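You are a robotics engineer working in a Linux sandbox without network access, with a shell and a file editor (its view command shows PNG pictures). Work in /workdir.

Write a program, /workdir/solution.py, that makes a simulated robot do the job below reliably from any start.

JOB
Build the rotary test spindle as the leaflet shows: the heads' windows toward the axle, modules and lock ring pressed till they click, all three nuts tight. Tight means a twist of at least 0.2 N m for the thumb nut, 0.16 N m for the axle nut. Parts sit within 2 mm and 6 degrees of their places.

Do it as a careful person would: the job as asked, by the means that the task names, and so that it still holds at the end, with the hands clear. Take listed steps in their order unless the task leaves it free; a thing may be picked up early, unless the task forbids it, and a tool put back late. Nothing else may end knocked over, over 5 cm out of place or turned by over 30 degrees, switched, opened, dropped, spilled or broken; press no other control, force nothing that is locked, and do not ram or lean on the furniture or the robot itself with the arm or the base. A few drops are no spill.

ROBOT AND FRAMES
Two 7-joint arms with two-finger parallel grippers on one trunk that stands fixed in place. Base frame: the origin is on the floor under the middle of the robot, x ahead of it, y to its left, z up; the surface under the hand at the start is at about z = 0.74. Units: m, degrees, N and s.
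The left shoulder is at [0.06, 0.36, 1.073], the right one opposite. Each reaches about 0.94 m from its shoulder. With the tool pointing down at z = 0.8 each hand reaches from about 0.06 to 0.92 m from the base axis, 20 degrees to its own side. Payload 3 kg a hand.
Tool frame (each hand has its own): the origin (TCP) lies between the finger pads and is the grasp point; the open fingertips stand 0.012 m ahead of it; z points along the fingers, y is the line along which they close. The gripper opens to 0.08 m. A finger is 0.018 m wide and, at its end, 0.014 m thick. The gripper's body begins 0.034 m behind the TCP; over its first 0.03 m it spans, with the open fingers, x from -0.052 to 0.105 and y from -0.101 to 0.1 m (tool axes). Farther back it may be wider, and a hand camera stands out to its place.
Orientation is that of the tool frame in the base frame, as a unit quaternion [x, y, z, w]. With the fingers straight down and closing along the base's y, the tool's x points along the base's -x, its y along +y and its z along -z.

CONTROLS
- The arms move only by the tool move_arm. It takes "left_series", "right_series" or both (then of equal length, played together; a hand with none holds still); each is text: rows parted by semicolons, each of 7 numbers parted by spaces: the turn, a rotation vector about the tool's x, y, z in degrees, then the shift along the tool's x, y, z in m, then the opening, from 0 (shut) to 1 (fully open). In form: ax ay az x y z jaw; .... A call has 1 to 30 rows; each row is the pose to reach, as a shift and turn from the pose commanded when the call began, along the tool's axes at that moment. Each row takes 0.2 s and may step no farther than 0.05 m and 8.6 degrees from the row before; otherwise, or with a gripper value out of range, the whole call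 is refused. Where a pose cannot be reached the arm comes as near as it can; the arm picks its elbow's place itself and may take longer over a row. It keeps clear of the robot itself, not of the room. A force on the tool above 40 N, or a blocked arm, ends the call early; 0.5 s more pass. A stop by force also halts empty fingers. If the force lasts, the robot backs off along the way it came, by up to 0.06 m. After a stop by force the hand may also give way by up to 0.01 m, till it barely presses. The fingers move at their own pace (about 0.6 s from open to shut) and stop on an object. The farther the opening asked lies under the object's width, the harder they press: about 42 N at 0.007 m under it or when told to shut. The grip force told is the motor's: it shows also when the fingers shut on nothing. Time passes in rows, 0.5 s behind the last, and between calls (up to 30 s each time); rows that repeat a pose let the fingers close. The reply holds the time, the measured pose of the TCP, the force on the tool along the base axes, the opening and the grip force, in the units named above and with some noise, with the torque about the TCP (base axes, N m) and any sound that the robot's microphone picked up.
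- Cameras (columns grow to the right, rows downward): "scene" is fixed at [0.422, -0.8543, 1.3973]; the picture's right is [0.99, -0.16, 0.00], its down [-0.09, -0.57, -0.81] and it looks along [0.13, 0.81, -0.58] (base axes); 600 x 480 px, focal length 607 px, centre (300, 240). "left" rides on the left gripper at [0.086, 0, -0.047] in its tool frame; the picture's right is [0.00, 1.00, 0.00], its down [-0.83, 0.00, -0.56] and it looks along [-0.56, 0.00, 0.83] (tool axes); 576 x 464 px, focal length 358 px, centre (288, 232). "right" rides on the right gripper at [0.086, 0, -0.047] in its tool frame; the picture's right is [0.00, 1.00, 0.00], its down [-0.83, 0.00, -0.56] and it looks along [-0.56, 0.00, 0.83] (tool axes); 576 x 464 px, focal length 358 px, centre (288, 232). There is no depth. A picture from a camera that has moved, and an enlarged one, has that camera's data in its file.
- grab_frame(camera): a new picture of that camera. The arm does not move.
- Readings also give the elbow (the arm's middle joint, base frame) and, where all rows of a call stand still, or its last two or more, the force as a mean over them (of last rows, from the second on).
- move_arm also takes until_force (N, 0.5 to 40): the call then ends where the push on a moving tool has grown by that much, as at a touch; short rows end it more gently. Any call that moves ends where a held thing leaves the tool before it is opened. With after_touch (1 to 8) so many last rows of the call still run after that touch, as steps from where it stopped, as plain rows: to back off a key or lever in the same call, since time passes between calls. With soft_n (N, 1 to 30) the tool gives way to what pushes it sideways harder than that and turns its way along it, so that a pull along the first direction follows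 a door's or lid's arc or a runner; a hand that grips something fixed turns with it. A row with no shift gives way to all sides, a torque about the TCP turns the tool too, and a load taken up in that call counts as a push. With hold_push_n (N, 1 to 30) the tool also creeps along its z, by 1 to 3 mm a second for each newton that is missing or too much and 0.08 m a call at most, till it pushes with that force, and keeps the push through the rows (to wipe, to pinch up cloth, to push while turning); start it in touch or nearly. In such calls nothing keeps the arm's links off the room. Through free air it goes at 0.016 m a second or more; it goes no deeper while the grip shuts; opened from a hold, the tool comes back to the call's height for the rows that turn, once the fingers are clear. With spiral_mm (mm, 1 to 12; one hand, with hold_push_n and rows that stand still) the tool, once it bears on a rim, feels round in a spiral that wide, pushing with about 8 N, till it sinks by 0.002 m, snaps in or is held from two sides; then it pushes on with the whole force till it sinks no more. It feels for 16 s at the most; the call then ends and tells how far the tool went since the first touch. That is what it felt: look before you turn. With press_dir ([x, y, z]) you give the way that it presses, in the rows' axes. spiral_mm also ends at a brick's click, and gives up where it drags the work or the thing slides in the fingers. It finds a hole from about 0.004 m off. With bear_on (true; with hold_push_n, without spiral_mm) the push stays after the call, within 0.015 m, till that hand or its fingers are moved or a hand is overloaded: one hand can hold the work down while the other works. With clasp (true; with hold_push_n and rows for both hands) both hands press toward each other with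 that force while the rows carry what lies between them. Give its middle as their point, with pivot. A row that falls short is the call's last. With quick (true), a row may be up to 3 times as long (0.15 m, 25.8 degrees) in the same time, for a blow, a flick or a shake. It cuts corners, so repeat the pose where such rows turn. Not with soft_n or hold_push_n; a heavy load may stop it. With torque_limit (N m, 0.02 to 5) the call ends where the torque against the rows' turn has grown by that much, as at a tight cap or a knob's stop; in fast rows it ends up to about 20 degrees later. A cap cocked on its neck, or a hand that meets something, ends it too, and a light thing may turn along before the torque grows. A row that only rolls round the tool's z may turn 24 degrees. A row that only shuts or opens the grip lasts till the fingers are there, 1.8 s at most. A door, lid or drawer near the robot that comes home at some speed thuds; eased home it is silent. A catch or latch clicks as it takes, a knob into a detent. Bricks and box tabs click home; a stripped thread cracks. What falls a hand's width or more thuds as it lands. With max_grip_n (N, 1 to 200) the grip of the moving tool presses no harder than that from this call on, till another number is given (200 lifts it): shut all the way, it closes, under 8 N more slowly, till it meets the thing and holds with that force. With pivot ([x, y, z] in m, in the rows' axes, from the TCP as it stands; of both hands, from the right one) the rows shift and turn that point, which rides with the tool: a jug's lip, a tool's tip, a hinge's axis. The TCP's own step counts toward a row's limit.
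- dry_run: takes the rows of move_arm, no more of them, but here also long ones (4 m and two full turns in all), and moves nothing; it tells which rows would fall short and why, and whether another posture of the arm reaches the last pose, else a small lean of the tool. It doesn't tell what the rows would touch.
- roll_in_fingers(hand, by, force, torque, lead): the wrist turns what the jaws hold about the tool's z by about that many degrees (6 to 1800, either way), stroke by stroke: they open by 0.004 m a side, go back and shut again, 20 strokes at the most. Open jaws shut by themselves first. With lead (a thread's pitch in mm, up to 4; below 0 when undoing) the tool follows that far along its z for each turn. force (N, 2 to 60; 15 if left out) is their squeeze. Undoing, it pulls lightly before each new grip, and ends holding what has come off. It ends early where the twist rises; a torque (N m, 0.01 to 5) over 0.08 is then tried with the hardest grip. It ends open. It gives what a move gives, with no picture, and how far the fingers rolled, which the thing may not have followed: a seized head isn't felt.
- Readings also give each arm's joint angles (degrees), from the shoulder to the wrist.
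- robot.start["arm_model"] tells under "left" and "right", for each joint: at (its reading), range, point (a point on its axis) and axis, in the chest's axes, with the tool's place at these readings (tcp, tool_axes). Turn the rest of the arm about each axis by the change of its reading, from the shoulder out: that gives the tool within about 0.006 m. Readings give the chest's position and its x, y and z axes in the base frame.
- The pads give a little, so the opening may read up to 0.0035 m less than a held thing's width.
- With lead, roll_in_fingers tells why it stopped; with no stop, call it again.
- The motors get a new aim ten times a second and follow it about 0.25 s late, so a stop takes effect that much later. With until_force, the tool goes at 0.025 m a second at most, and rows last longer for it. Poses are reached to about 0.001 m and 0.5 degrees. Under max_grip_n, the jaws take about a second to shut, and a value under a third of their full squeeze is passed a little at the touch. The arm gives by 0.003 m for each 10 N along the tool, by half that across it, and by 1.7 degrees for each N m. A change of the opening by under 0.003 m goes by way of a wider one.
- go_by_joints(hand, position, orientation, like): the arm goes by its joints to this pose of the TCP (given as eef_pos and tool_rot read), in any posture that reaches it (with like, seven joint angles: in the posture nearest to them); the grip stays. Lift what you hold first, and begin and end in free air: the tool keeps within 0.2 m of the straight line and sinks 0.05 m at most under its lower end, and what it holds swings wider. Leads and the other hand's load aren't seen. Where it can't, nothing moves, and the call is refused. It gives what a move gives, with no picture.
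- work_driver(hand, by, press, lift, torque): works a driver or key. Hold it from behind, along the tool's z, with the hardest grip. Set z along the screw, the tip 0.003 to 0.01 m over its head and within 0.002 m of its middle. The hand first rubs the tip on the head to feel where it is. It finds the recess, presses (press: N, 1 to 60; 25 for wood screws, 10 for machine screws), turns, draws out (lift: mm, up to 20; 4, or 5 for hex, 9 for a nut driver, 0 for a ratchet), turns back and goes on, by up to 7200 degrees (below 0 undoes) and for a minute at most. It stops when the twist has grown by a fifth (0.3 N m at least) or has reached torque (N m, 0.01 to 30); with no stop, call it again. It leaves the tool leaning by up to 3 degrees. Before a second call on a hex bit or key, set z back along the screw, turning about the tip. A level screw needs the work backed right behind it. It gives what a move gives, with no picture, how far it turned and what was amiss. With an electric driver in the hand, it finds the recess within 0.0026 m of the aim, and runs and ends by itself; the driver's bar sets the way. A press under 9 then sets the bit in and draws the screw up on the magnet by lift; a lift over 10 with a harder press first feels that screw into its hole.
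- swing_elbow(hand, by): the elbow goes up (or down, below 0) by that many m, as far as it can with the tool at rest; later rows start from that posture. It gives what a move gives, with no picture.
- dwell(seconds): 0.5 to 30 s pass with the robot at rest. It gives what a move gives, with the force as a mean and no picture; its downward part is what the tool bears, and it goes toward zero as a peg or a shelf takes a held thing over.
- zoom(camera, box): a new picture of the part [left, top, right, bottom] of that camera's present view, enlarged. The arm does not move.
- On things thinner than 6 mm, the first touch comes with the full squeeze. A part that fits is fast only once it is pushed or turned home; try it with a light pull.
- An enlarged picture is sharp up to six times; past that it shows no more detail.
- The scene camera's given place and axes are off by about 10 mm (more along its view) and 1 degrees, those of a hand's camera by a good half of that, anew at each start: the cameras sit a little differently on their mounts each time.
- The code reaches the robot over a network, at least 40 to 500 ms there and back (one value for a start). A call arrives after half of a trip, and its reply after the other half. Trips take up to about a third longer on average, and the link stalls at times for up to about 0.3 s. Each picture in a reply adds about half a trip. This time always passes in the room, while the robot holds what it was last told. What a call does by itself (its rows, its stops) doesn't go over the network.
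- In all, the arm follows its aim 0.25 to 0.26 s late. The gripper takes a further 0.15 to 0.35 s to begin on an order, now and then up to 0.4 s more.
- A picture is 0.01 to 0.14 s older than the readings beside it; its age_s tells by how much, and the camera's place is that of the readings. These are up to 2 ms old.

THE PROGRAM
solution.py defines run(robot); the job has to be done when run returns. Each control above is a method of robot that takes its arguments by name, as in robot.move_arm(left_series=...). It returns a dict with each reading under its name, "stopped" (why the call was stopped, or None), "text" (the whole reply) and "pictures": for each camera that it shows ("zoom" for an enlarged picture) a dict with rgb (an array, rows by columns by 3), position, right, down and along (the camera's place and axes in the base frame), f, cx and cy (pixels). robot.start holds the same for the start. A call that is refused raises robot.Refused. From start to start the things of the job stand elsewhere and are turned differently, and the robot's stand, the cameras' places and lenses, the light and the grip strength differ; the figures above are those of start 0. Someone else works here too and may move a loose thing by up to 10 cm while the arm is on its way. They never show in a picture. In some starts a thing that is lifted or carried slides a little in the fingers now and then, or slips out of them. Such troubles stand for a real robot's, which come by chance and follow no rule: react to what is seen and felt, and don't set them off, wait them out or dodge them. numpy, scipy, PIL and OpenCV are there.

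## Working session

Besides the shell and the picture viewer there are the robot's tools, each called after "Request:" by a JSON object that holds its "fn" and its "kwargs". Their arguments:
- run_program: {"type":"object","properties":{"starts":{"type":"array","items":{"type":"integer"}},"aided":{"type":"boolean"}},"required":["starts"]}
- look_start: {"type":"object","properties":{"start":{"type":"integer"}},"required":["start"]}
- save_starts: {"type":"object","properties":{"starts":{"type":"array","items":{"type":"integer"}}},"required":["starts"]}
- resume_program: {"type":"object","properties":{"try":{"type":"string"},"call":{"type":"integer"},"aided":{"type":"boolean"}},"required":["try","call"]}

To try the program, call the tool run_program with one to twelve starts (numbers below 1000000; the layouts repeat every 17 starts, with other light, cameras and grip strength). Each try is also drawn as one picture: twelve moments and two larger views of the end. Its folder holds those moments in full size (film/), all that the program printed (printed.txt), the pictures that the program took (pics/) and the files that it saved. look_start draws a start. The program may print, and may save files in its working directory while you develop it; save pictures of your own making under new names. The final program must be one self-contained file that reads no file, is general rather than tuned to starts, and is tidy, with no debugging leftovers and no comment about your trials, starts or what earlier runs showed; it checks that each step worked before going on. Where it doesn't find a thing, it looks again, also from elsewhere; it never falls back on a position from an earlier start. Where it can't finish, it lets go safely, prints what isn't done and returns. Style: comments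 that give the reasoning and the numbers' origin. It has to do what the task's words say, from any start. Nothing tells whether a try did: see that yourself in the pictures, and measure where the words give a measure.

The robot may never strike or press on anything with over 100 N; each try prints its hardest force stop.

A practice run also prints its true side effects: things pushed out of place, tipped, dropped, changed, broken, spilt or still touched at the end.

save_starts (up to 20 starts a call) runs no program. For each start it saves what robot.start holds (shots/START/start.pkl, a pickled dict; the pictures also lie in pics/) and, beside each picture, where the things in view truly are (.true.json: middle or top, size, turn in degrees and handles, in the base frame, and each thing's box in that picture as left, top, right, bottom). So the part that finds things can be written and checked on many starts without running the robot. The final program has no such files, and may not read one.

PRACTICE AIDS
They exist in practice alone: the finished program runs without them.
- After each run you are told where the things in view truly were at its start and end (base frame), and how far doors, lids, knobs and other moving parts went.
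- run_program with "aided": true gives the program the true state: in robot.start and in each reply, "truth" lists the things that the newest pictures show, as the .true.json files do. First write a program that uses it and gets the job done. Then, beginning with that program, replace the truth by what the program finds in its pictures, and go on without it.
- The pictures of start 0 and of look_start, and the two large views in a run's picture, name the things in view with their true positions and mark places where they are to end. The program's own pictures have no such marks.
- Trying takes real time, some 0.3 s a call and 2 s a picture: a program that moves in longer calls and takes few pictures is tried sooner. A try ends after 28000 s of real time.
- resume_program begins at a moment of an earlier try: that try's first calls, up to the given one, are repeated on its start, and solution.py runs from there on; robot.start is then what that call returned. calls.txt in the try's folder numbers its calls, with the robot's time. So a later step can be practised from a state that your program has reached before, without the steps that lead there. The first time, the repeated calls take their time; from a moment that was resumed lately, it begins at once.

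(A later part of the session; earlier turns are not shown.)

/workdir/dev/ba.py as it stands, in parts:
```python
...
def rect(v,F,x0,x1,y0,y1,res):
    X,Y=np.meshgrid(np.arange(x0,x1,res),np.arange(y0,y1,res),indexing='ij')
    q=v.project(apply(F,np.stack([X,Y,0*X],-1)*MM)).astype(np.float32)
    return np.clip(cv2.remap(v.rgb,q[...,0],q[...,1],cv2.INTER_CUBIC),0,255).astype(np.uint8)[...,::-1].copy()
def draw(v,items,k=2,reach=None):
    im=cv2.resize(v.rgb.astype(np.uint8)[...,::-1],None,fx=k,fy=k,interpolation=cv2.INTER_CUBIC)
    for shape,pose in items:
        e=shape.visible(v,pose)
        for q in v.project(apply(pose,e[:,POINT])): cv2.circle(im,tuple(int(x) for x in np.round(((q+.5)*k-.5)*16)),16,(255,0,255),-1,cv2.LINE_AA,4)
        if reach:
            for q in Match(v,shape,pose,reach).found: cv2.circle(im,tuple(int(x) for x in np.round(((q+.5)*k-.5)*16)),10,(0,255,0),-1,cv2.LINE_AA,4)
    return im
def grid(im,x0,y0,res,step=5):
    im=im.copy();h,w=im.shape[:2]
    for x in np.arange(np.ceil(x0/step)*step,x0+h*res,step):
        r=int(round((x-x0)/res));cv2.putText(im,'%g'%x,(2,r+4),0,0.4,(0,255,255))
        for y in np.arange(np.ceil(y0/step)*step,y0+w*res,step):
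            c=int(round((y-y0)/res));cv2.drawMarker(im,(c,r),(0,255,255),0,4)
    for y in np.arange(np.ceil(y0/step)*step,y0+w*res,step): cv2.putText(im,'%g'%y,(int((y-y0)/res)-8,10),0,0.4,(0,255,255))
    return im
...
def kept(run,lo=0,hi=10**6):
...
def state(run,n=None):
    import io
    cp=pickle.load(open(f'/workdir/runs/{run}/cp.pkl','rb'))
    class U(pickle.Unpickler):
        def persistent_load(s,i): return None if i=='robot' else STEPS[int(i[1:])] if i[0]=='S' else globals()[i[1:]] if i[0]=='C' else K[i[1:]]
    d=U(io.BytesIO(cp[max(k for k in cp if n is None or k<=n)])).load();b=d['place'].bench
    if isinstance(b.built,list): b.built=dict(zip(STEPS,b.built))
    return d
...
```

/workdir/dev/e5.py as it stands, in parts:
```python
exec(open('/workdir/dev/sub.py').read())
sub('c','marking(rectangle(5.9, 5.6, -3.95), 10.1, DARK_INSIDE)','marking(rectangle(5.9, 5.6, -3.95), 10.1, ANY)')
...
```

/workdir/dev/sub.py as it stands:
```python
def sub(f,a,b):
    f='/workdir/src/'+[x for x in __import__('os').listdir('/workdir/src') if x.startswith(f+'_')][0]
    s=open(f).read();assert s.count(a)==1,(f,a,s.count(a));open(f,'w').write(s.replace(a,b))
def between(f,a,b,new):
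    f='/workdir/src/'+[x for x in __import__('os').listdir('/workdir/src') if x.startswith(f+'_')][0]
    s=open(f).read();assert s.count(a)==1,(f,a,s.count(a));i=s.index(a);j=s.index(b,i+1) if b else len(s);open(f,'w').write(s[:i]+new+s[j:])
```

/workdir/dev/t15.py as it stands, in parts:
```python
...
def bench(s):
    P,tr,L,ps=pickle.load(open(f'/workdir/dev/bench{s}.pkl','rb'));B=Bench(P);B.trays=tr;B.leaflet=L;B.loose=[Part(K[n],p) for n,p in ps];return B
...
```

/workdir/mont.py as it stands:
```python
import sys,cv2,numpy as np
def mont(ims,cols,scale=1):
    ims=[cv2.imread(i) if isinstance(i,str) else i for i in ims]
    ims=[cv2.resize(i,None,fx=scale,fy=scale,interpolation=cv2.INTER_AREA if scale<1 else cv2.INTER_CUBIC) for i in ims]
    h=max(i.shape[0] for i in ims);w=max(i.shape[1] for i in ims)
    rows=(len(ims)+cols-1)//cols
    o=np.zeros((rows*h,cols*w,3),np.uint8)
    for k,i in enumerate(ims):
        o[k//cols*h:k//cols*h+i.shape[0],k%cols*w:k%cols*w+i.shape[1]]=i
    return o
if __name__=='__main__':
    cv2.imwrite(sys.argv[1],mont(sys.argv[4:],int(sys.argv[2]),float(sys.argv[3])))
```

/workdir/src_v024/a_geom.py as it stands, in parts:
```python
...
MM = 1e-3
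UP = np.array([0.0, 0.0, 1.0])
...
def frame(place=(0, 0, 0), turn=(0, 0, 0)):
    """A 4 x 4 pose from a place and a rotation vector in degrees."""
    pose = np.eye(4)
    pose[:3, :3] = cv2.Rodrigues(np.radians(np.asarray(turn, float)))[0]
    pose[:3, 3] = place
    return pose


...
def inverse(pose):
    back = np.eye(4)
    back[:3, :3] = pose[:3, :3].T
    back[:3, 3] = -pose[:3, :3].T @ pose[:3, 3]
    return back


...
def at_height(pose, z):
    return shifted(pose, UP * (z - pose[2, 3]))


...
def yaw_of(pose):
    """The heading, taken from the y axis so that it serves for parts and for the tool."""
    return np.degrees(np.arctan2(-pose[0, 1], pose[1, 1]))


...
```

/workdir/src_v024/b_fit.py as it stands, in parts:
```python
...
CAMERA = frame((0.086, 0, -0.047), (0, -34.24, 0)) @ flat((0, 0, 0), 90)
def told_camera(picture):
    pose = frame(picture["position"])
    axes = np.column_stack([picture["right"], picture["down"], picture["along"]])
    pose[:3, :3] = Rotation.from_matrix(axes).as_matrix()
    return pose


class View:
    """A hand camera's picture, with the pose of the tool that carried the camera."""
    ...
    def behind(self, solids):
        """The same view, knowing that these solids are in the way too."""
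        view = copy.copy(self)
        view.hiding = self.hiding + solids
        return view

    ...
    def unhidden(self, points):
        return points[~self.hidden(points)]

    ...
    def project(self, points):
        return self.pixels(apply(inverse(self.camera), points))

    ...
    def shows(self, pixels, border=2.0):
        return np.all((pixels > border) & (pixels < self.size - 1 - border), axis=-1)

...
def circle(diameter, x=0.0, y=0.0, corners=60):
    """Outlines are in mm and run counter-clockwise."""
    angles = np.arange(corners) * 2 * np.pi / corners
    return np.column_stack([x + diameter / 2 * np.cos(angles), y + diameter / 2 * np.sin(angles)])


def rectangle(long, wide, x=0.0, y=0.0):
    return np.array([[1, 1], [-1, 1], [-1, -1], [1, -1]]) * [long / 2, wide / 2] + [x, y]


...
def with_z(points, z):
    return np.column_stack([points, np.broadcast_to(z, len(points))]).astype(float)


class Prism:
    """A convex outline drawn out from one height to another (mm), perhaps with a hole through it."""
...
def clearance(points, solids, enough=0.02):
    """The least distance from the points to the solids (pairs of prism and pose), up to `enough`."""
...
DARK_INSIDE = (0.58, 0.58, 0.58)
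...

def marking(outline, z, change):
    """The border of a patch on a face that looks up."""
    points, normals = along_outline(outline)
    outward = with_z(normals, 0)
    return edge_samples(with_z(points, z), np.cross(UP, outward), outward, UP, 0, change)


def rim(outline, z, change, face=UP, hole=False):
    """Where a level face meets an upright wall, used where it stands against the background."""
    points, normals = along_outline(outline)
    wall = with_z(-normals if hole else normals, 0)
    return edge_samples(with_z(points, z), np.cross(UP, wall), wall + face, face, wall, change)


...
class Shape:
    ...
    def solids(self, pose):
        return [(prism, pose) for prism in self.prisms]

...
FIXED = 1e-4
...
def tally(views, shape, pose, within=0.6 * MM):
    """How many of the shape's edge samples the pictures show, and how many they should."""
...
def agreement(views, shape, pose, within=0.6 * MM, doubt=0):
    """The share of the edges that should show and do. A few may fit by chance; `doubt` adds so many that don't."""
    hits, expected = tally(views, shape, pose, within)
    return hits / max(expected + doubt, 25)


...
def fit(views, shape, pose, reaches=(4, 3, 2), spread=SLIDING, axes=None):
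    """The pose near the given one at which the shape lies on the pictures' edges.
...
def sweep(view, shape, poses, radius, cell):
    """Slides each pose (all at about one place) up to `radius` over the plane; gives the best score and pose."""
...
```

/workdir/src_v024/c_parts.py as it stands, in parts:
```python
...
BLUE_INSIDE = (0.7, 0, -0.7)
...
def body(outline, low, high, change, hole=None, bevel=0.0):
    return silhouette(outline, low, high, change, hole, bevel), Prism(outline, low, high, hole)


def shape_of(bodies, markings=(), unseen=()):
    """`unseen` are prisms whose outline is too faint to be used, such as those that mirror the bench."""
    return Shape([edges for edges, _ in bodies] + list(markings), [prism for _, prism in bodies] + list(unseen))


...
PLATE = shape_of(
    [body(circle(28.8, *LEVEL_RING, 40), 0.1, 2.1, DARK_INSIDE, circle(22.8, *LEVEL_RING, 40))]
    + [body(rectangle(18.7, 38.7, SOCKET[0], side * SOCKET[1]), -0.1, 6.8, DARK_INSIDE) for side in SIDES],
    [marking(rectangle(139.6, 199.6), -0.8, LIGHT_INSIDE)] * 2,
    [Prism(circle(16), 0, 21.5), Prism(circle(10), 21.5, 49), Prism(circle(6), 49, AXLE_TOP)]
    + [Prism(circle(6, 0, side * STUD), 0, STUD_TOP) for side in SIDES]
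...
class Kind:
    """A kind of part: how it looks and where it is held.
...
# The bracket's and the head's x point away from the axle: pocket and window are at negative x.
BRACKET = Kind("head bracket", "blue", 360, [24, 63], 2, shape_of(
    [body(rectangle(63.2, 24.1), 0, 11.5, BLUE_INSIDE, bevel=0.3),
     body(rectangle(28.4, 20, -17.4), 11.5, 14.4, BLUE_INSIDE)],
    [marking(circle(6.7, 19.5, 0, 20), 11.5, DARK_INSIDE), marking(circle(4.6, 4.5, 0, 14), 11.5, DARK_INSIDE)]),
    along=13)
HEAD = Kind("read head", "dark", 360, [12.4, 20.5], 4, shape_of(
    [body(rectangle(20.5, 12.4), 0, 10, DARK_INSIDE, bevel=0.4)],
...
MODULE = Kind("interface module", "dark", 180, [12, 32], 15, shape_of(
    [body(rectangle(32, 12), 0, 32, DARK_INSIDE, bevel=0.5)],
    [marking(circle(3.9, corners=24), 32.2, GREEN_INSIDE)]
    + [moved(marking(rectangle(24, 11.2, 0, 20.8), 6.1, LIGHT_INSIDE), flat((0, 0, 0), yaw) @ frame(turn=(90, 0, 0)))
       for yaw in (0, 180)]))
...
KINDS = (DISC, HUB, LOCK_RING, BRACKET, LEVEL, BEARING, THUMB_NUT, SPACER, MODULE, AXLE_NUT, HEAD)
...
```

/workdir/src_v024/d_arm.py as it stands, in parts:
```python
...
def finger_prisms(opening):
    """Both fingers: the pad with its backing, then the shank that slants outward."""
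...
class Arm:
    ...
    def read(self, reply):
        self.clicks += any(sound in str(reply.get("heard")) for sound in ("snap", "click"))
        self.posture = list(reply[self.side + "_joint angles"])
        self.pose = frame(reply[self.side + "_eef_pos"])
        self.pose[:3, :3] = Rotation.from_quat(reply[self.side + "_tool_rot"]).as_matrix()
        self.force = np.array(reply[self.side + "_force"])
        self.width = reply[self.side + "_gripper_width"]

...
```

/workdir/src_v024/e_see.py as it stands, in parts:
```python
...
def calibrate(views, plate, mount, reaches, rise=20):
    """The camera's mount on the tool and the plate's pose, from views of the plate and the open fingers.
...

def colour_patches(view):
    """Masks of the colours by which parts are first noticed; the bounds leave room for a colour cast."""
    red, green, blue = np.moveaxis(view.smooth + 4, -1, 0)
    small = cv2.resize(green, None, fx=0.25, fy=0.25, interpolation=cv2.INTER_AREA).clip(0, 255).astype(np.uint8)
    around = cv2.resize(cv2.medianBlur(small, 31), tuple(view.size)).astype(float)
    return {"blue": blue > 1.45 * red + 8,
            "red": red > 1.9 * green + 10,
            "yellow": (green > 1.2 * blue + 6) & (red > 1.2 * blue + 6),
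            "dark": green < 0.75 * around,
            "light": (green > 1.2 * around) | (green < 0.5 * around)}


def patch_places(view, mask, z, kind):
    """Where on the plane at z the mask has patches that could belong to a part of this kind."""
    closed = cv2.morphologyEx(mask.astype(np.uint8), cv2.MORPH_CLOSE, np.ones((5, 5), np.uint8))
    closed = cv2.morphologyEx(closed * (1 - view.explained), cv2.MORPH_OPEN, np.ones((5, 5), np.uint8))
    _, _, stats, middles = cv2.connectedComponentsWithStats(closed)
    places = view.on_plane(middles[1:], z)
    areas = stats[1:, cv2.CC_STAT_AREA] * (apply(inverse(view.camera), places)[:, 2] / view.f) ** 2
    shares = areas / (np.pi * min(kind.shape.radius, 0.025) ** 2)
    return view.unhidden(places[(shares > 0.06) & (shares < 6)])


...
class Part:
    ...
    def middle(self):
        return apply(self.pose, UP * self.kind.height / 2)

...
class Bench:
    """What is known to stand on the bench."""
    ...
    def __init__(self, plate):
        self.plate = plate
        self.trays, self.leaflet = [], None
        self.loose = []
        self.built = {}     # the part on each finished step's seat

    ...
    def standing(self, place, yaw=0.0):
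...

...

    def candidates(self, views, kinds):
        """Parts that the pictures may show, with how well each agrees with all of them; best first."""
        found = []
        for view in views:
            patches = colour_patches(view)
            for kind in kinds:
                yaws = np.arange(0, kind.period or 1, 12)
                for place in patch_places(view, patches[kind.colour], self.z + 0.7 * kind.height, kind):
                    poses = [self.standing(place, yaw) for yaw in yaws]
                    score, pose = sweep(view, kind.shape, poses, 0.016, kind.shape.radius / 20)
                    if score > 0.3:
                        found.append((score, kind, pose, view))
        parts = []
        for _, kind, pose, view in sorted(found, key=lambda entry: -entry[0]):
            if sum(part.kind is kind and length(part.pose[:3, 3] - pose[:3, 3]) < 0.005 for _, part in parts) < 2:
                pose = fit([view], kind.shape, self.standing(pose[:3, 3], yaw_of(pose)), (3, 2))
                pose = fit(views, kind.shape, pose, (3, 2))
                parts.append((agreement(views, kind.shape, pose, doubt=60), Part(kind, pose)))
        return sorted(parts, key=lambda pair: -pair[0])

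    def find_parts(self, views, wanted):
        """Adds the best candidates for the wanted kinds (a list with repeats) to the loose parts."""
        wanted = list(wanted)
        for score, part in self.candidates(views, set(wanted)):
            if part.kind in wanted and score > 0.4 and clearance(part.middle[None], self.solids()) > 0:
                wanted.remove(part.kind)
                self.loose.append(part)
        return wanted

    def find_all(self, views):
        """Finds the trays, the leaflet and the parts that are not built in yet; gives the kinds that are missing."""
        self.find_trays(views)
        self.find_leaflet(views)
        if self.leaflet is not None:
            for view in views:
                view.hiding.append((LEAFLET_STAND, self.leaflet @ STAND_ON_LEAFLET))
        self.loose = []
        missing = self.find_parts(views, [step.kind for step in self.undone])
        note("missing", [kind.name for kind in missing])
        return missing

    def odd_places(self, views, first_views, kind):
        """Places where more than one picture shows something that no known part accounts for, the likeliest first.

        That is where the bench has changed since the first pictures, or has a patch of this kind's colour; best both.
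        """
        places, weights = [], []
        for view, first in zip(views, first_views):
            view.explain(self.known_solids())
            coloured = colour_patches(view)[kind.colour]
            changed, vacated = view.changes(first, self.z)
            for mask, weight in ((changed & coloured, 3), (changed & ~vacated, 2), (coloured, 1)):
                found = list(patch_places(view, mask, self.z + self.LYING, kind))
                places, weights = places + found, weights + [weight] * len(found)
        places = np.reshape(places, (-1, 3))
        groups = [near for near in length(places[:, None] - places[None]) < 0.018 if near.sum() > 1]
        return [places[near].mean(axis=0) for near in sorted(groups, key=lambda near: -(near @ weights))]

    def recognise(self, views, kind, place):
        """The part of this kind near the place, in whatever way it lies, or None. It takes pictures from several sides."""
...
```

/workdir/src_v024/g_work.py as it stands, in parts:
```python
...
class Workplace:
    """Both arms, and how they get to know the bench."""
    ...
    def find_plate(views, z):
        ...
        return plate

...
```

View /workdir/v/a.jpg

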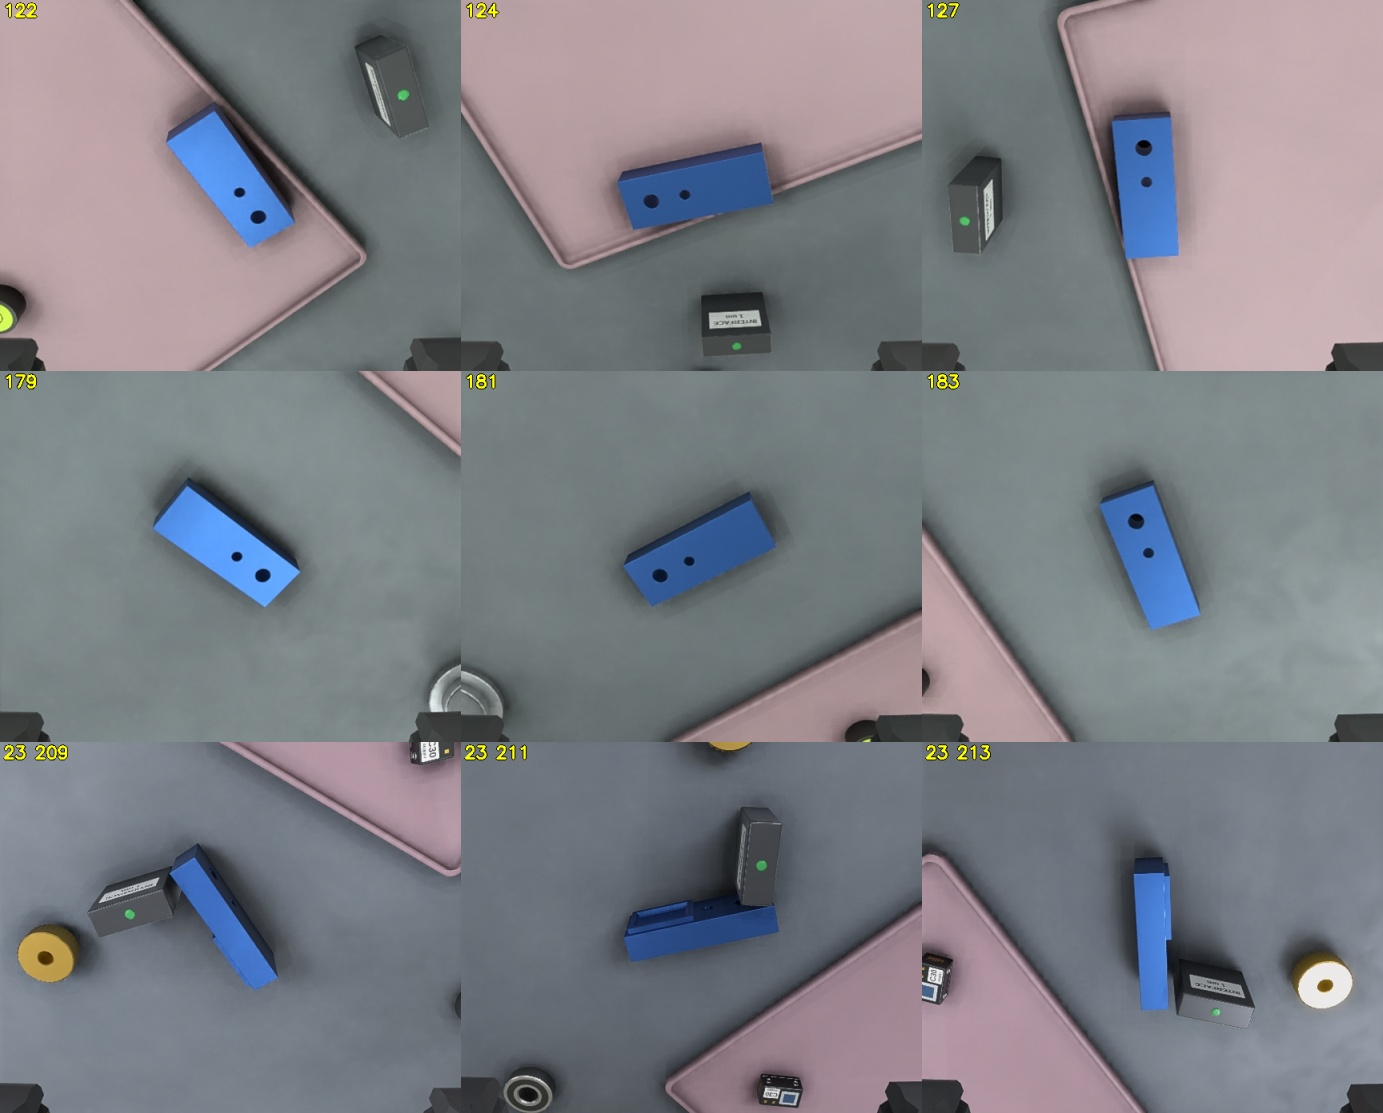

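```bash
cd /workdir && cat > /tmp/a.py <<'E'
exec(open('/workdir/dev/ba.py').read())
ims=[]
B=state('024_start23',225)['place'].bench
for lo,hi,pl in((205,213,(.452,.038,.754)),(100,110,(.582,.282,.754)),(160,170,(.480,.013,.754))):
    vs=[k[2] for k in kept('024_start23',lo,hi) if k[1]=='close']
    got=[]
    _P=Part
    def note(*a):
        print(*a);got.append(sys._getframe(1).f_locals['pose'])
    B.recognise(vs,BRACKET,np.array(pl))
    for v in vs:
        im=draw(v,[(BRACKET.shape,got[0])],2,2);c=((v.project(got[0][:3,3])+.5)*2).astype(int)
        ims.append(cv2.copyMakeBorder(im,300,300,300,300,0)[c[1]+30:c[1]+570,c[0]+30:c[0]+570]);print(tally([v],BRACKET.shape,got[0]))
cv2.imwrite('v/a.jpg',mont(ims,3,0.9))
E
python3 /tmp/a.py
```

```text
recognised head bracket [452.5    37.945 751.475] 93.26479728592261 -92.82296405895687 0.5318471337579618
(np.int64(48), 87)
(np.int64(52), 124)
(np.int64(67), 103)
recognised head bracket [581.706 281.947 747.2  ] 0.0 56.68997087261716 0.8668478260869565
(np.int64(89), 110)
(np.int64(120), 136)
(np.int64(110), 122)
recognised head bracket [480.411  13.011 750.665] 20.297631960837897 39.32455587289446 0.8530259365994236
(np.int64(99), 122)
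(np.int64(96), 116)
(np.int64(101), 109)
```

View /workdir/v/a.jpg

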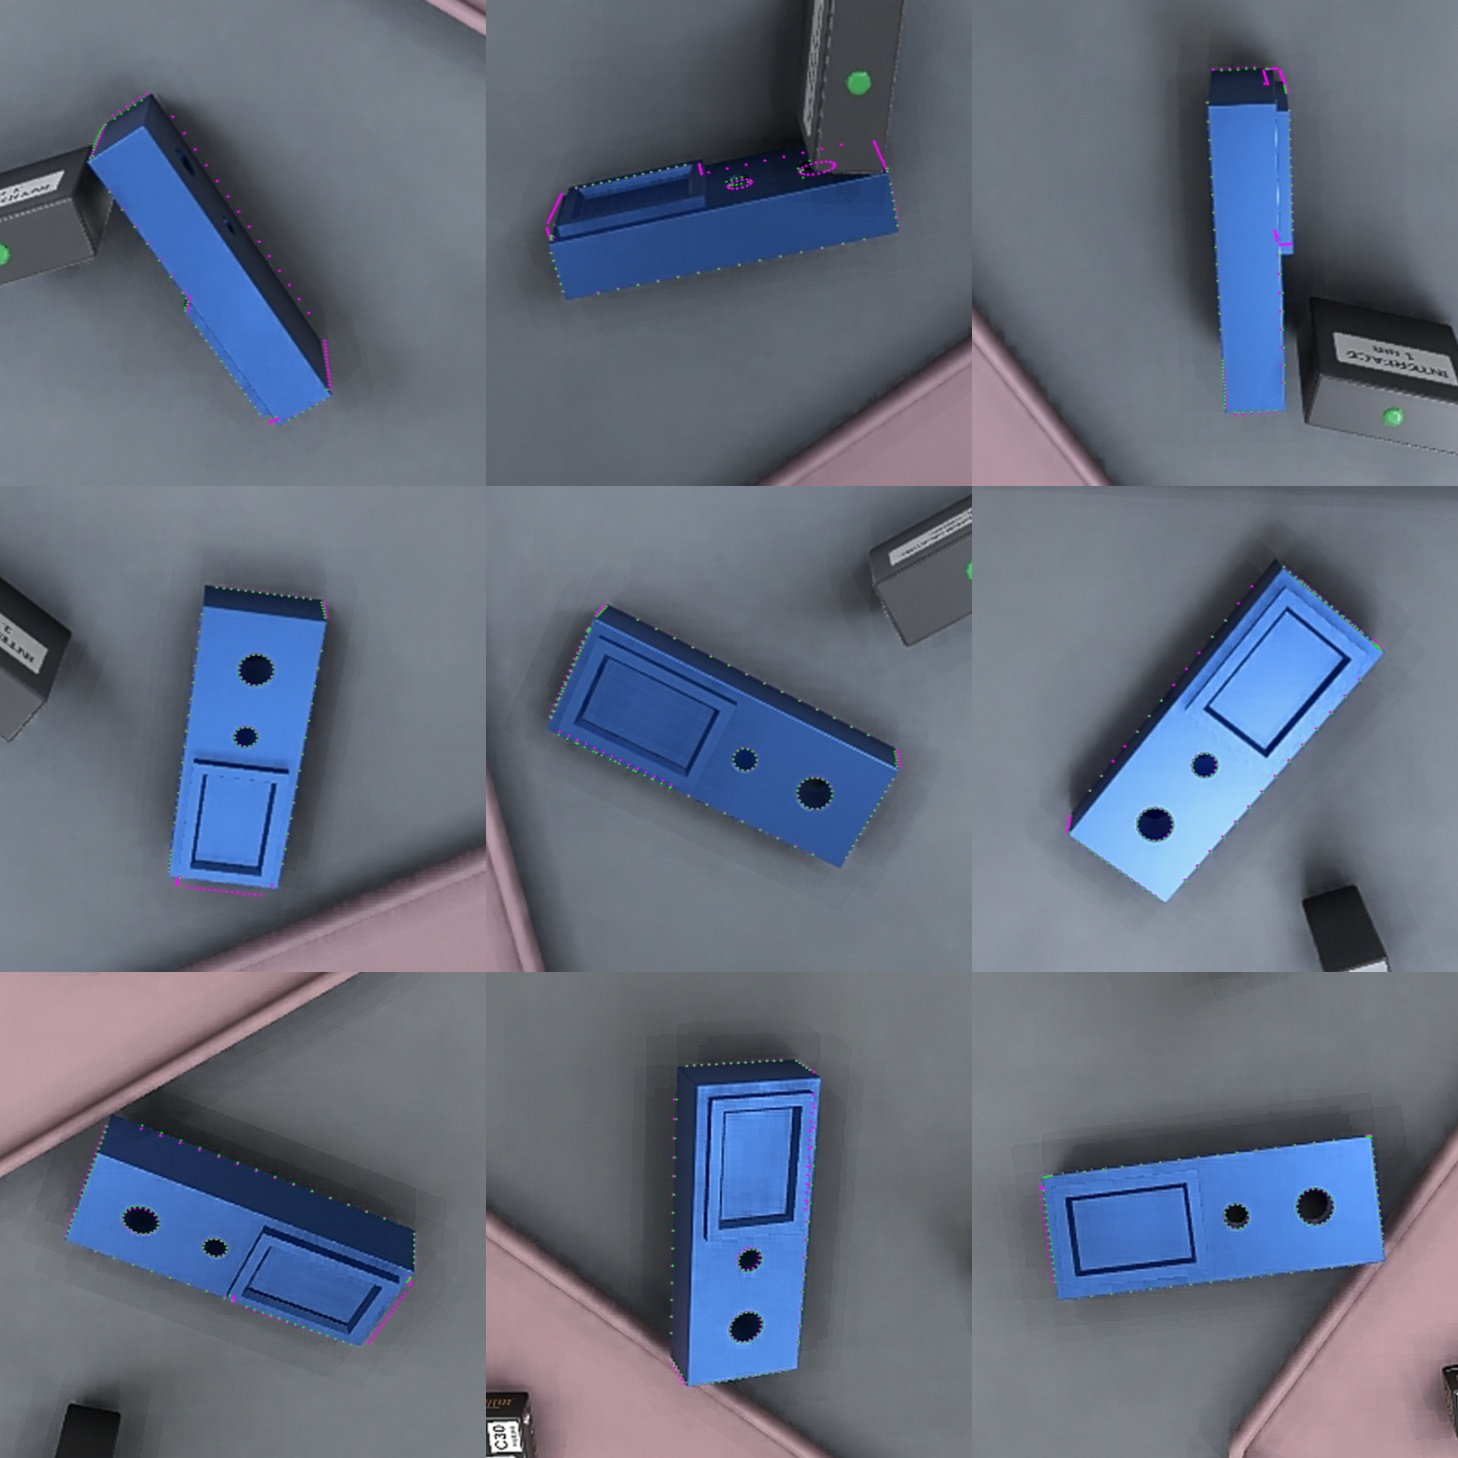

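```bash
cd /workdir && cat > /tmp/a.py <<'E'
exec(open('/workdir/dev/ba.py').read())
ims=[]
for run in ('024_start23','024_start31'):
  for k in kept(run,41,135):
    if k[1]=='seen' and k[3] is BRACKET and k[2].f>400:
        print(k[0],k[2].f)
        ims.append(grid(rect(k[2],k[4]@frame(UP*14.4*MM),-36,8,-16,16,0.07),-36,-16,0.07,2))
cv2.imwrite('v/a.jpg',mont(ims[:4],4,0.9))
E
python3 /tmp/a.py
```

```text
45 584.8
71 524.9
116 627.5
131 572.3
46 615.1
67 535.5
```

View /workdir/v/a.jpg

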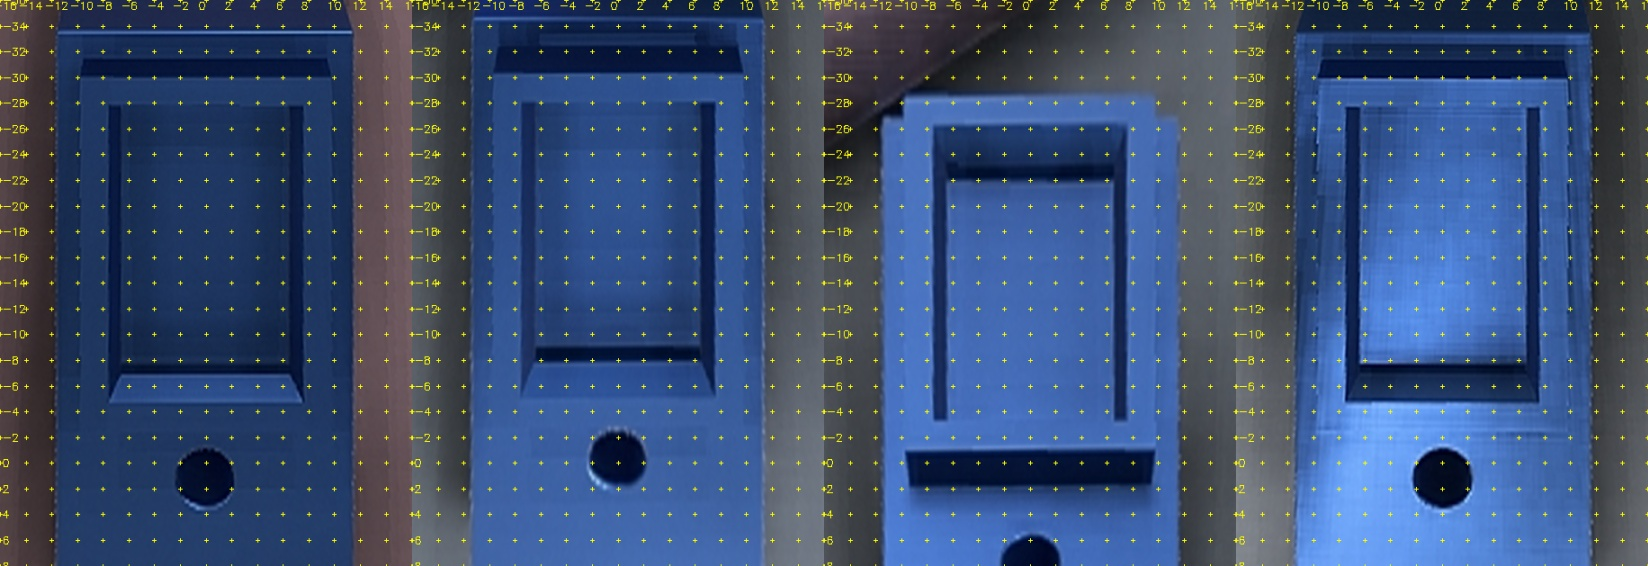

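```bash
cd /workdir && cat dev/sub.py dev/t28.py dev/t30.py; ls runs/024_start36/pics | grep png | tr '\n' ' '; cat runs/024_start36/pics/003*.json | head -c 600; grep '# cal' runs/024_start36/log.txt runs/024_start30/log.txt
```

```text
def sub(f,a,b):
    f='/workdir/src/'+[x for x in __import__('os').listdir('/workdir/src') if x.startswith(f+'_')][0]
    s=open(f).read();assert s.count(a)==1,(f,a,s.count(a));open(f,'w').write(s.replace(a,b))
def between(f,a,b,new):
    f='/workdir/src/'+[x for x in __import__('os').listdir('/workdir/src') if x.startswith(f+'_')][0]
    s=open(f).read();assert s.count(a)==1,(f,a,s.count(a));i=s.index(a);j=s.index(b,i+1) if b else len(s);open(f,'w').write(s[:i]+new+s[j:])
exec(open('/workdir/dev/ba.py').read())
np.set_printoptions(precision=0);ims=[];rng=np.random.default_rng(int(sys.argv[1]))
last=[]
def note(*a): last[:]=a
for i,(run,n,name,place,plate,trays,leaflet,loose,raw) in enumerate(pickle.load(open('/workdir/dev/rec.pkl','rb'))):
    if len(sys.argv)>2 and name.split()[-1] not in sys.argv[2:]: continue
    b=Bench(plate);b.trays=trays;b.leaflet=leaflet;b.loose=[Part(K[k],p) for k,p in loose]
    vs=[v for v in map(unraw,raw) if length(v.project(place)-v.size/2)<150]
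    t=time.time();p=b.recognise(vs,K[name],place+np.r_[rng.uniform(-.012,.012,2),0])
    print(i,name[-6:],len(vs),place[:2]*1e3,last[2],'t%.0f %.2f'%(last[3],last[5]),'ok' if p else 'NONE','%.0fs'%(time.time()-t))
    if p: ims.append(label(draw(vs[0],[(p.kind.shape,p.pose)],1)[100:-100,130:-130],str(i)))
cv2.imwrite('/workdir/v/a.jpg',mont(ims,6,0.75))
exec(open('/workdir/dev/ba.py').read())
np.set_printoptions(precision=0);rng=np.random.default_rng(1);QUIET=True
arms=state('023_start3',41)['place'].arms
for i,(run,n,name,place,plate,trays,leaflet,loose,raw) in enumerate(pickle.load(open('/workdir/dev/rec.pkl','rb'))):
    b=Bench(plate);b.trays=trays;b.leaflet=leaflet;b.loose=[Part(K[k],p) for k,p in loose]
    vs=[v for v in map(unraw,raw) if length(v.project(place)-v.size/2)<150]
    p=b.recognise(vs,K[name],place+np.r_[rng.uniform(-.02,.02,2),0])
    if not p: print(i,name,'NONE');continue
    b.loose.append(p);t=time.time();pl=best_plan(b,arms,p,[s for s in STEPS if s.kind is p.kind][0])
    print(i,name[-6:],'t%.0f'%tilt_of(p.pose),'rest %.1f'%(1e3*clearance(apply(p.pose,p.kind.points),b.solids(without=p))),pl and '%s w%.0f lean%.0f tilt%d put%.0f rise%.1f cost%.0f %s'%(pl.arm.side,pl.grip.hold.width*1e3,pl.grip.lean,pl.grip.tilt,pl.grip.put_lean,pl.grip.rise*1e3,pl.cost,bool(pl.put)),'%.1fs'%(time.time()-t))
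000_left.png 000_right.png 000_scene.png 004_left.png 006_left.png 009_left.png 011_left.png 014_left.png 017_left.png 019_left.png 022_left.png 024_left.png 034_right.png 036_right.png 039_right.png 041_right.png 044_right.png 047_right.png 049_right.png 052_right.png 054_right.png 060_left.png 062_zoom.png 067_zoom.png 071_zoom.png 072_left.png 084_left.png 088_left.png 090_zoom.png 093_zoom.png 097_zoom.png 098_left.png 109_left.png runs/024_start36/log.txt:   # cal left [659.79 -19.64 756.  ] 0.09 [-7.46  2.86 10.04] [0.99 1.   1.   1.  ] 0.81
runs/024_start36/log.txt:   # cal right [659.9  -19.61 756.  ] 0.04 [ 0.42  1.96 -4.69] [1.   0.96 1.   1.  ] 0.81
runs/024_start30/log.txt:   # cal left [ 659.88 -119.69  756.2 ] -0.09 [ 3.55  1.45 -5.15] [1. 1. 1. 1.] 0.79
runs/024_start30/log.txt:   # cal right [ 660.01 -119.74  756.2 ] 0.01 [-0.04  4.53  1.94] [0.99 1.   0.99 1.  ] 0.76cat: 'runs/024_start36/pics/003*.json': No such file or directory
```

```bash
cd /workdir && cat runs/024_start36/pics/004_left.json; cat >> dev/ba.py <<'E'
class Pics:
    """a run's own pictures, with the cameras calibrated offline"""
    def __init__(s,run):
        import os
        s.files={int(os.path.basename(f).split('_')[0]):f for f in glob.glob(f'/workdir/runs/{run}/pics/*.png') if '/000_' not in f}
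        s.mount={};s.first=[]
        for side in('left','right'):
            ns=[n for n in sorted(s.files) if side in s.files[n]][:9];s.mount[side]=CAMERA
            vs=[s.view(n) for n in ns];far,near=vs[:5],vs[5:]
            m,p=calibrate(near,Workplace.find_plate(far,.756),CAMERA,(24,16,10,6,4))
            s.mount[side],s.plate=calibrate(near+far,at_height(p,.756),m,(16,10,6,4,3,2,2),rise=FIXED);s.first+=far
    def view(s,n,side=None):
        f=s.files[n];j=json.load(open(f[:-3]+'json'));j['rgb']=cv2.imread(f)[...,::-1]
        side=side or f.split('_')[-1][:-4]
        v=View(j,told_camera(j)@inverse(CAMERA),s.mount[side]);v.hiding=[(p,v.tool) for p in finger_prisms(.08)];return v
E
cat > /tmp/a.py <<'E'
exec(open('/workdir/dev/ba.py').read())
P=Pics('024_start36');B=Bench(P.plate);B.find_all(P.first)
for s,p in B.candidates(P.first,[MODULE])[:8]: print(round(s,2),p.middle,yaw_of(p.pose))
for p in B.loose: print(p.kind.name,p.middle,round(p.agreement(P.first),2))
cv2.imwrite('v/a.jpg',mont([draw(v,[(p.kind.shape,p.pose) for p in B.loose],1) for v in P.first[1:5]],2,1))
E
python3 /tmp/a.py
```

```text
{"position": [0.3274, 0.4586, 1.0948], "right": [-0.0006, 1.0, 0.0017], "down": [0.9251, -0.0001, 0.3799], "along": [0.3799, 0.0018, -0.9251], "f": 358.3, "cx": 288.0, "cy": 232.0, "age_s": 0.08}# missing ['interface module']
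0.89 [0.628 0.313 0.76 ] 137.1651280005394
0.89 [0.628 0.313 0.76 ] 137.16080265858702
0.35 [0.464 0.247 0.756] 111.22098895511093
0.35 [0.45  0.291 0.756] 21.550616136815115
0.34 [ 0.706 -0.081  0.772] 87.41330681371991
0.33 [ 0.706 -0.088  0.772] 87.55388851880318
0.33 [ 0.706 -0.083  0.772] 92.48436415491256
0.32 [0.706 0.05  0.772] 94.05178430440809
interface module [0.628 0.313 0.76 ] 0.98
bubble level [0.68  0.368 0.75 ] 0.99
spindle hub [ 0.551 -0.181  0.757] 0.89
ball bearing [ 0.462 -0.36   0.744] 0.98
ball bearing [ 0.802 -0.14   0.744] 0.87
axle nut [ 0.791 -0.024  0.749] 0.88
code disc [ 0.737 -0.376  0.75 ] 0.85
head bracket [0.723 0.428 0.747] 0.86
thumb nut [0.613 0.151 0.751] 0.77
read head [0.51  0.395 0.745] 0.76
thumb nut [0.702 0.279 0.751] 0.73
head bracket [0.462 0.269 0.747] 0.74
bearing spacer [0.781 0.061 0.746] 0.69
read head [0.895 0.38  0.745] 0.65
lock ring [ 0.719 -0.246  0.75 ] 0.57
```

View /workdir/v/a.jpg

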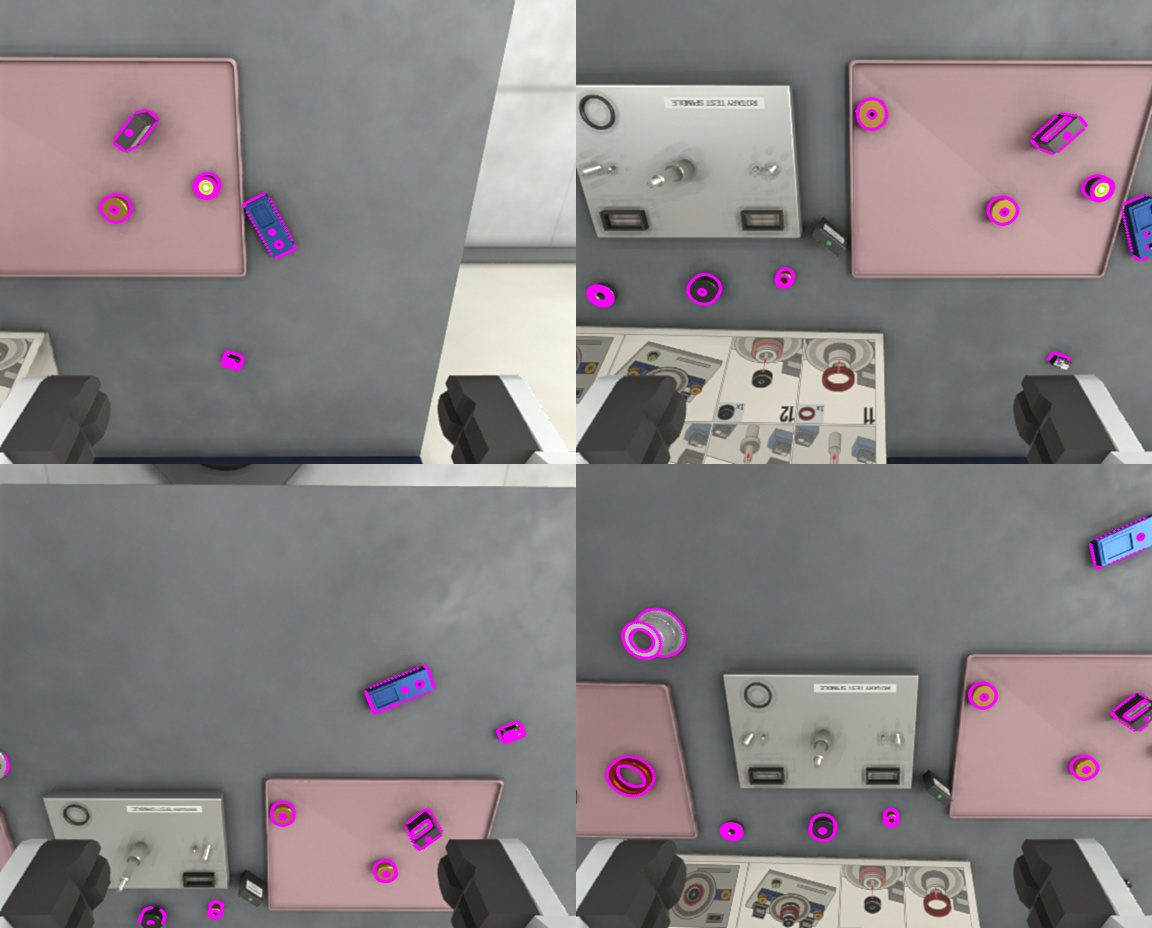

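```bash
cd /workdir && cat > /tmp/e.py <<'E'
exec(open('/workdir/dev/sub.py').read())
between('c','BRACKET = Kind(','HEAD = Kind(','''BRACKET_HOLES = (circle(6.7, 19.5, 0, 20), circle(4.6, 4.5, 0, 14))
BRACKET = Kind("head bracket", "blue", 360, [24, 63], 2, shape_of(
    [body(rectangle(63.2, 24.1), 0, 11.5, BLUE_INSIDE, bevel=0.3)],
    [marking(hole, z, DARK_INSIDE, face) for hole in BRACKET_HOLES for z, face in ((11.5, UP), (0, -UP))]
    + [marking(rectangle(23, 15.2, -15.5), 13.8, DARK_INSIDE)[np.r_[:14, 28:42]],     # the pocket's long sides
       rim(rectangle(27.6, 19.6, -15.5), 13.8, BLUE_INSIDE)],
    [Prism(rectangle(27.6, 19.6, -15.5), 11.5, 14)]), along=13)
''')
sub('b','''def marking(outline, z, change):
    """The border of a patch on a face that looks up."""''','''def marking(outline, z, change, face=UP):
    """The border of a patch on a level face."""''')
sub('b','np.cross(UP, outward), outward, UP, 0, change)','np.cross(UP, outward), outward, face, 0, change)')
between('e','    def candidates(self','        parts = []\n','''    def hints(self, view, kind, everywhere):
        """Places worth trying for a kind of part, and how far round them: patches of its colour, or a whole grid."""
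        if not everywhere:
            return patch_places(view, colour_patches(view, kind.colour), self.z + 0.7 * kind.height, kind), 0.016
        grid = with_z(np.mgrid[0.27:1:0.08, -0.68:0.7:0.08].reshape(2, -1).T, self.z)
        return view.unhidden(grid[view.shows(view.project(grid))]), 0.04

    def candidates(self, views, kinds, everywhere):
        """Parts that the pictures may show, with how well each agrees with all of them; best first."""
        found = []
        for view, kind in itertools.product(views, kinds):
            places, radius = self.hints(view, kind, everywhere)
            for place in places:
                poses = [self.standing(place, yaw) for yaw in np.arange(0, kind.period or 1, 12)]
                score, pose = sweep(view, kind.shape, poses, radius, kind.shape.radius / 20)
                if score > 0.3:
                    found.append((score, kind, pose, view))
''')
between('e','    def find_parts(self','    def find_all','''    def find_parts(self, views, wanted):
        """Takes the best candidates for the wanted kinds (a list with repeats); gives the kinds that are missing."""
        self.loose, wanted = [], list(wanted)
        # In a shadow or against a neighbour a part makes no patch of its own; hence the second, slower round.
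        for everywhere, least in ((False, 0.4), (True, 0.5)):
            for score, part in self.candidates(views, [kind for kind in KINDS if kind in wanted], everywhere):
                if part.kind in wanted and score > least and clearance(part.middle[None], self.solids()) > 0:
                    wanted.remove(part.kind)
                    self.loose.append(part)
        return wanted

''')
sub('e','''        self.loose = []
        missing = self.find_parts''','''        missing = self.find_parts''')
between('e','def colour_patches','def patch_places','''def colour_patches(view, colour):
    """A mask of one of the colours by which parts are first noticed; the bounds leave room for a colour cast."""
    red, green, blue = np.moveaxis(view.smooth + 4, -1, 0)
    small = cv2.resize(green, None, fx=0.25, fy=0.25, interpolation=cv2.INTER_AREA).clip(0, 255).astype(np.uint8)
    around = cv2.resize(cv2.medianBlur(small, 31), tuple(view.size)).astype(float)
    return {"blue": blue > 1.45 * red + 8,
            "red": red > 1.9 * green + 10,
            "yellow": (green > 1.2 * blue + 6) & (red > 1.2 * blue + 6),
            "dark": green < 0.75 * around,
            "light": (green > 1.2 * around) | (green < 0.5 * around)}[colour]


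''')
sub('e','colour_patches(view)[kind.colour]','colour_patches(view, kind.colour)')
E
python3 /tmp/e.py; cat > /tmp/a.py <<'E'
exec(open('/workdir/dev/ba.py').read())
P=Pics('024_start36');B=Bench(P.plate);t=time.time();B.find_all(P.first);print(time.time()-t)
t=time.time()
for s,p in B.candidates(P.first,[MODULE],True)[:8]: print(round(s,2),p.middle,yaw_of(p.pose))
print(time.time()-t)
P=Pics('024_start30');B=Bench(P.plate);B.find_all(P.first);B.loose=[p for p in B.loose if p.kind is not BRACKET]
for ns,side,pl in (((122,124,127),'left',(.75,.126,.754)),((179,181,183),'left',(.47,.12,.754))):
    B.recognise([P.view(n,side) for n in ns],BRACKET,np.array(pl))
B=state('024_start23',225)['place'].bench
for lo,hi,pl in((205,213,(.452,.038,.754)),(100,110,(.582,.282,.754)),(160,170,(.480,.013,.754))):
    vs=[k[2] for k in kept('024_start23',lo,hi) if k[1]=='close']
    print(bool(B.recognise(vs,BRACKET,np.array(pl))))
E
python3 /tmp/a.py
```

```text
# missing []
35.55448579788208
0.9 [0.628 0.313 0.76 ] 137.15408400451952
0.89 [0.628 0.313 0.76 ] 137.15941915195518
0.77 [0.728 0.112 0.756] 49.88315399938054
0.77 [0.728 0.112 0.756] 49.86443581502054
0.36 [0.616 0.325 0.76 ] 133.17469356363887
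0.36 [0.464 0.247 0.756] 111.27448322265172
0.35 [0.45  0.291 0.756] 21.652148984429324
0.33 [ 0.707 -0.081  0.772] 89.26668791383288
13.121716022491455
# missing []
# recognised head bracket [748.173 126.44  750.807] 175.96863406252984 84.96631738475662 0.9281045751633987
# recognised head bracket [469.657 120.487 746.963] 176.19018709984317 89.53436074287661 0.8431372549019608
# recognised head bracket [451.804  37.996 752.32 ] 89.26338770368667 105.80716187522545 0.71875
True
# recognised head bracket [581.636 281.922 747.   ] 0.0 56.58368521805451 0.9702970297029703
True
# recognised head bracket [480.284  12.986 750.744] 20.443208139832556 39.18982393233511 0.9876237623762376
True
```

```bash
cd /workdir && grep -c 'held thing left' runs/0{0,1,2}*/calls.txt 2>/dev/null | grep -v ':0'; for f in runs/*/log.txt; do n=$(grep 'STOP.*held thing left' $f | wc -l); [ $n -gt 0 ] && echo $f $n $(grep -c '# held' $f) $(grep -B12 'STOP.*held thing left' $f | grep '# seen' | awk '{print $4}' | tr '\n' ' '); done; cat > /tmp/a.py <<'E'
exec(open('/workdir/dev/ba.py').read())
QUIET=True;np.set_printoptions(precision=2)
for run in ['020_start8','020_start9','020_start10','020_start15','020_start16','020_start2','024_start31']:
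  o=[]
  for n,tag,v,kind,pose in kept(run,41,130):
    if kind is BRACKET and pose is not None:
        if tag=='built': v=v.behind(PLATE.solids(state(run,n+1)['place'].bench.plate))
        p=fit([v],kind.shape,pose,(5,3,2));o.append('%s %.2f %s'%(tag[:2],agreement([v],kind.shape,p),((inverse(pose)@p)[:2,3]*1e3).round(1)))
  print(run,*o)
E
python3 /tmp/a.py
```

```text
runs/017_start3/log.txt 2 19 module module bearing bearing
runs/020_start2/log.txt 1 17 head head
runs/020_start8/log.txt 2 18 nut nut bearing bearing
runs/023_start1/log.txt 1 3 head head
runs/023_start3/log.txt 1 4 disc disc
runs/024_start23/log.txt 3 3 bracket bracket bracket bracket bracket bracket
runs/024_start30/log.txt 1 2 bracket bracket
020_start8 se 1.00 [0. 0.] se 1.00 [0. 0.] sh 0.87 [ 0.6 -0. ] ca 1.00 [-0.2 -0. ] ov 0.00 [0. 0.] bu 1.00 [0. 0.] se 0.92 [-0. -0.] se 1.00 [ 0. -0.] sh 1.00 [-0.  0.] ca 1.00 [-0.1  0. ] ov 0.00 [0. 0.] bu 1.00 [-0. -0.]
020_start9 se 1.00 [ 0. -0.] se 0.98 [-0. -0.] sh 1.00 [-0.1 -0. ] ca 1.00 [0. 0.] ov 0.00 [0. 0.] bu 0.89 [-0.1 -0. ] se 0.99 [0. 0.] se 0.96 [-0.  0.] sh 0.86 [-0.1 -0. ] ca 0.88 [-0.1 -0.1] ov 0.00 [0. 0.] bu 0.99 [-0. -0.]
020_start10 se 1.00 [-0.  -0.1] se 0.98 [-0.1 -0. ] sh 1.00 [-0.1  0.1] ca 1.00 [0.1 0.1] ov 0.00 [0. 0.] bu 0.98 [-0.1 -0. ] se 1.00 [0. 0.] se 0.99 [-0.  0.] sh 0.88 [-0.  -0.1] ca 0.90 [-0.1 -0.1] ov 0.00 [0. 0.] bu 1.00 [-0. -0.]
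020_start15 se 1.00 [-0. -0.] se 0.89 [-0.  0.] se 0.88 [-0.  0.] se 0.98 [-0.2 -0. ] se 0.92 [0. 0.] se 1.00 [0. 0.] sh 1.00 [ 0.1 -0. ] ca 1.00 [0. 0.] ov 0.00 [0. 0.] bu 1.00 [ 0. -0.] se 1.00 [-0.2  0. ] se 1.00 [-0. -0.] se 1.00 [0. 0.] se 0.91 [-0.  0.] sh 0.88 [-0.1 -0.2] ca 0.88 [-0.1 -0.2] ov 0.00 [0. 0.] bu 1.00 [-0. -0.]
020_start16 se 0.99 [-0.1 -0. ] se 0.00 [0. 0.] se 1.00 [-0.1 -0. ] se 0.98 [-0.1 -0. ] sh 1.00 [-0.1 -0.2] ca 1.00 [-0.  -0.1] ov 0.00 [0. 0.] bu 0.88 [-0.1 -0. ] se 0.95 [-0. -0.] se 1.00 [ 0. -0.]
020_start2 se 0.99 [-0. -0.] se 0.98 [-0.1 -0. ] sh 0.98 [-0.   0.1] ca 1.00 [-0.   0.1] ov 0.00 [0. 0.] bu 0.98 [-0.1 -0. ] se 1.00 [-0.  0.] se 0.90 [-0. -0.] sh 0.88 [-0.  0.] ca 0.88 [-0.  0.] ov 0.00 [0. 0.] bu 1.00 [ 0.1 -0. ]
024_start31 se 1.00 [-0.2 -0. ] se 0.98 [-0.1 -0. ] sh 0.80 [-0.  -0.1] ca 1.00 [-0.1 -0.1] ov 0.00 [0. 0.] bu 0.94 [-0.1 -0. ] se 0.99 [0. 0.] se 0.89 [-0.  0.] sh 0.88 [-0. -0.] ca 0.88 [-0.1  0. ] ov 0.00 [0. 0.] bu 1.00 [-0. -0.]
```

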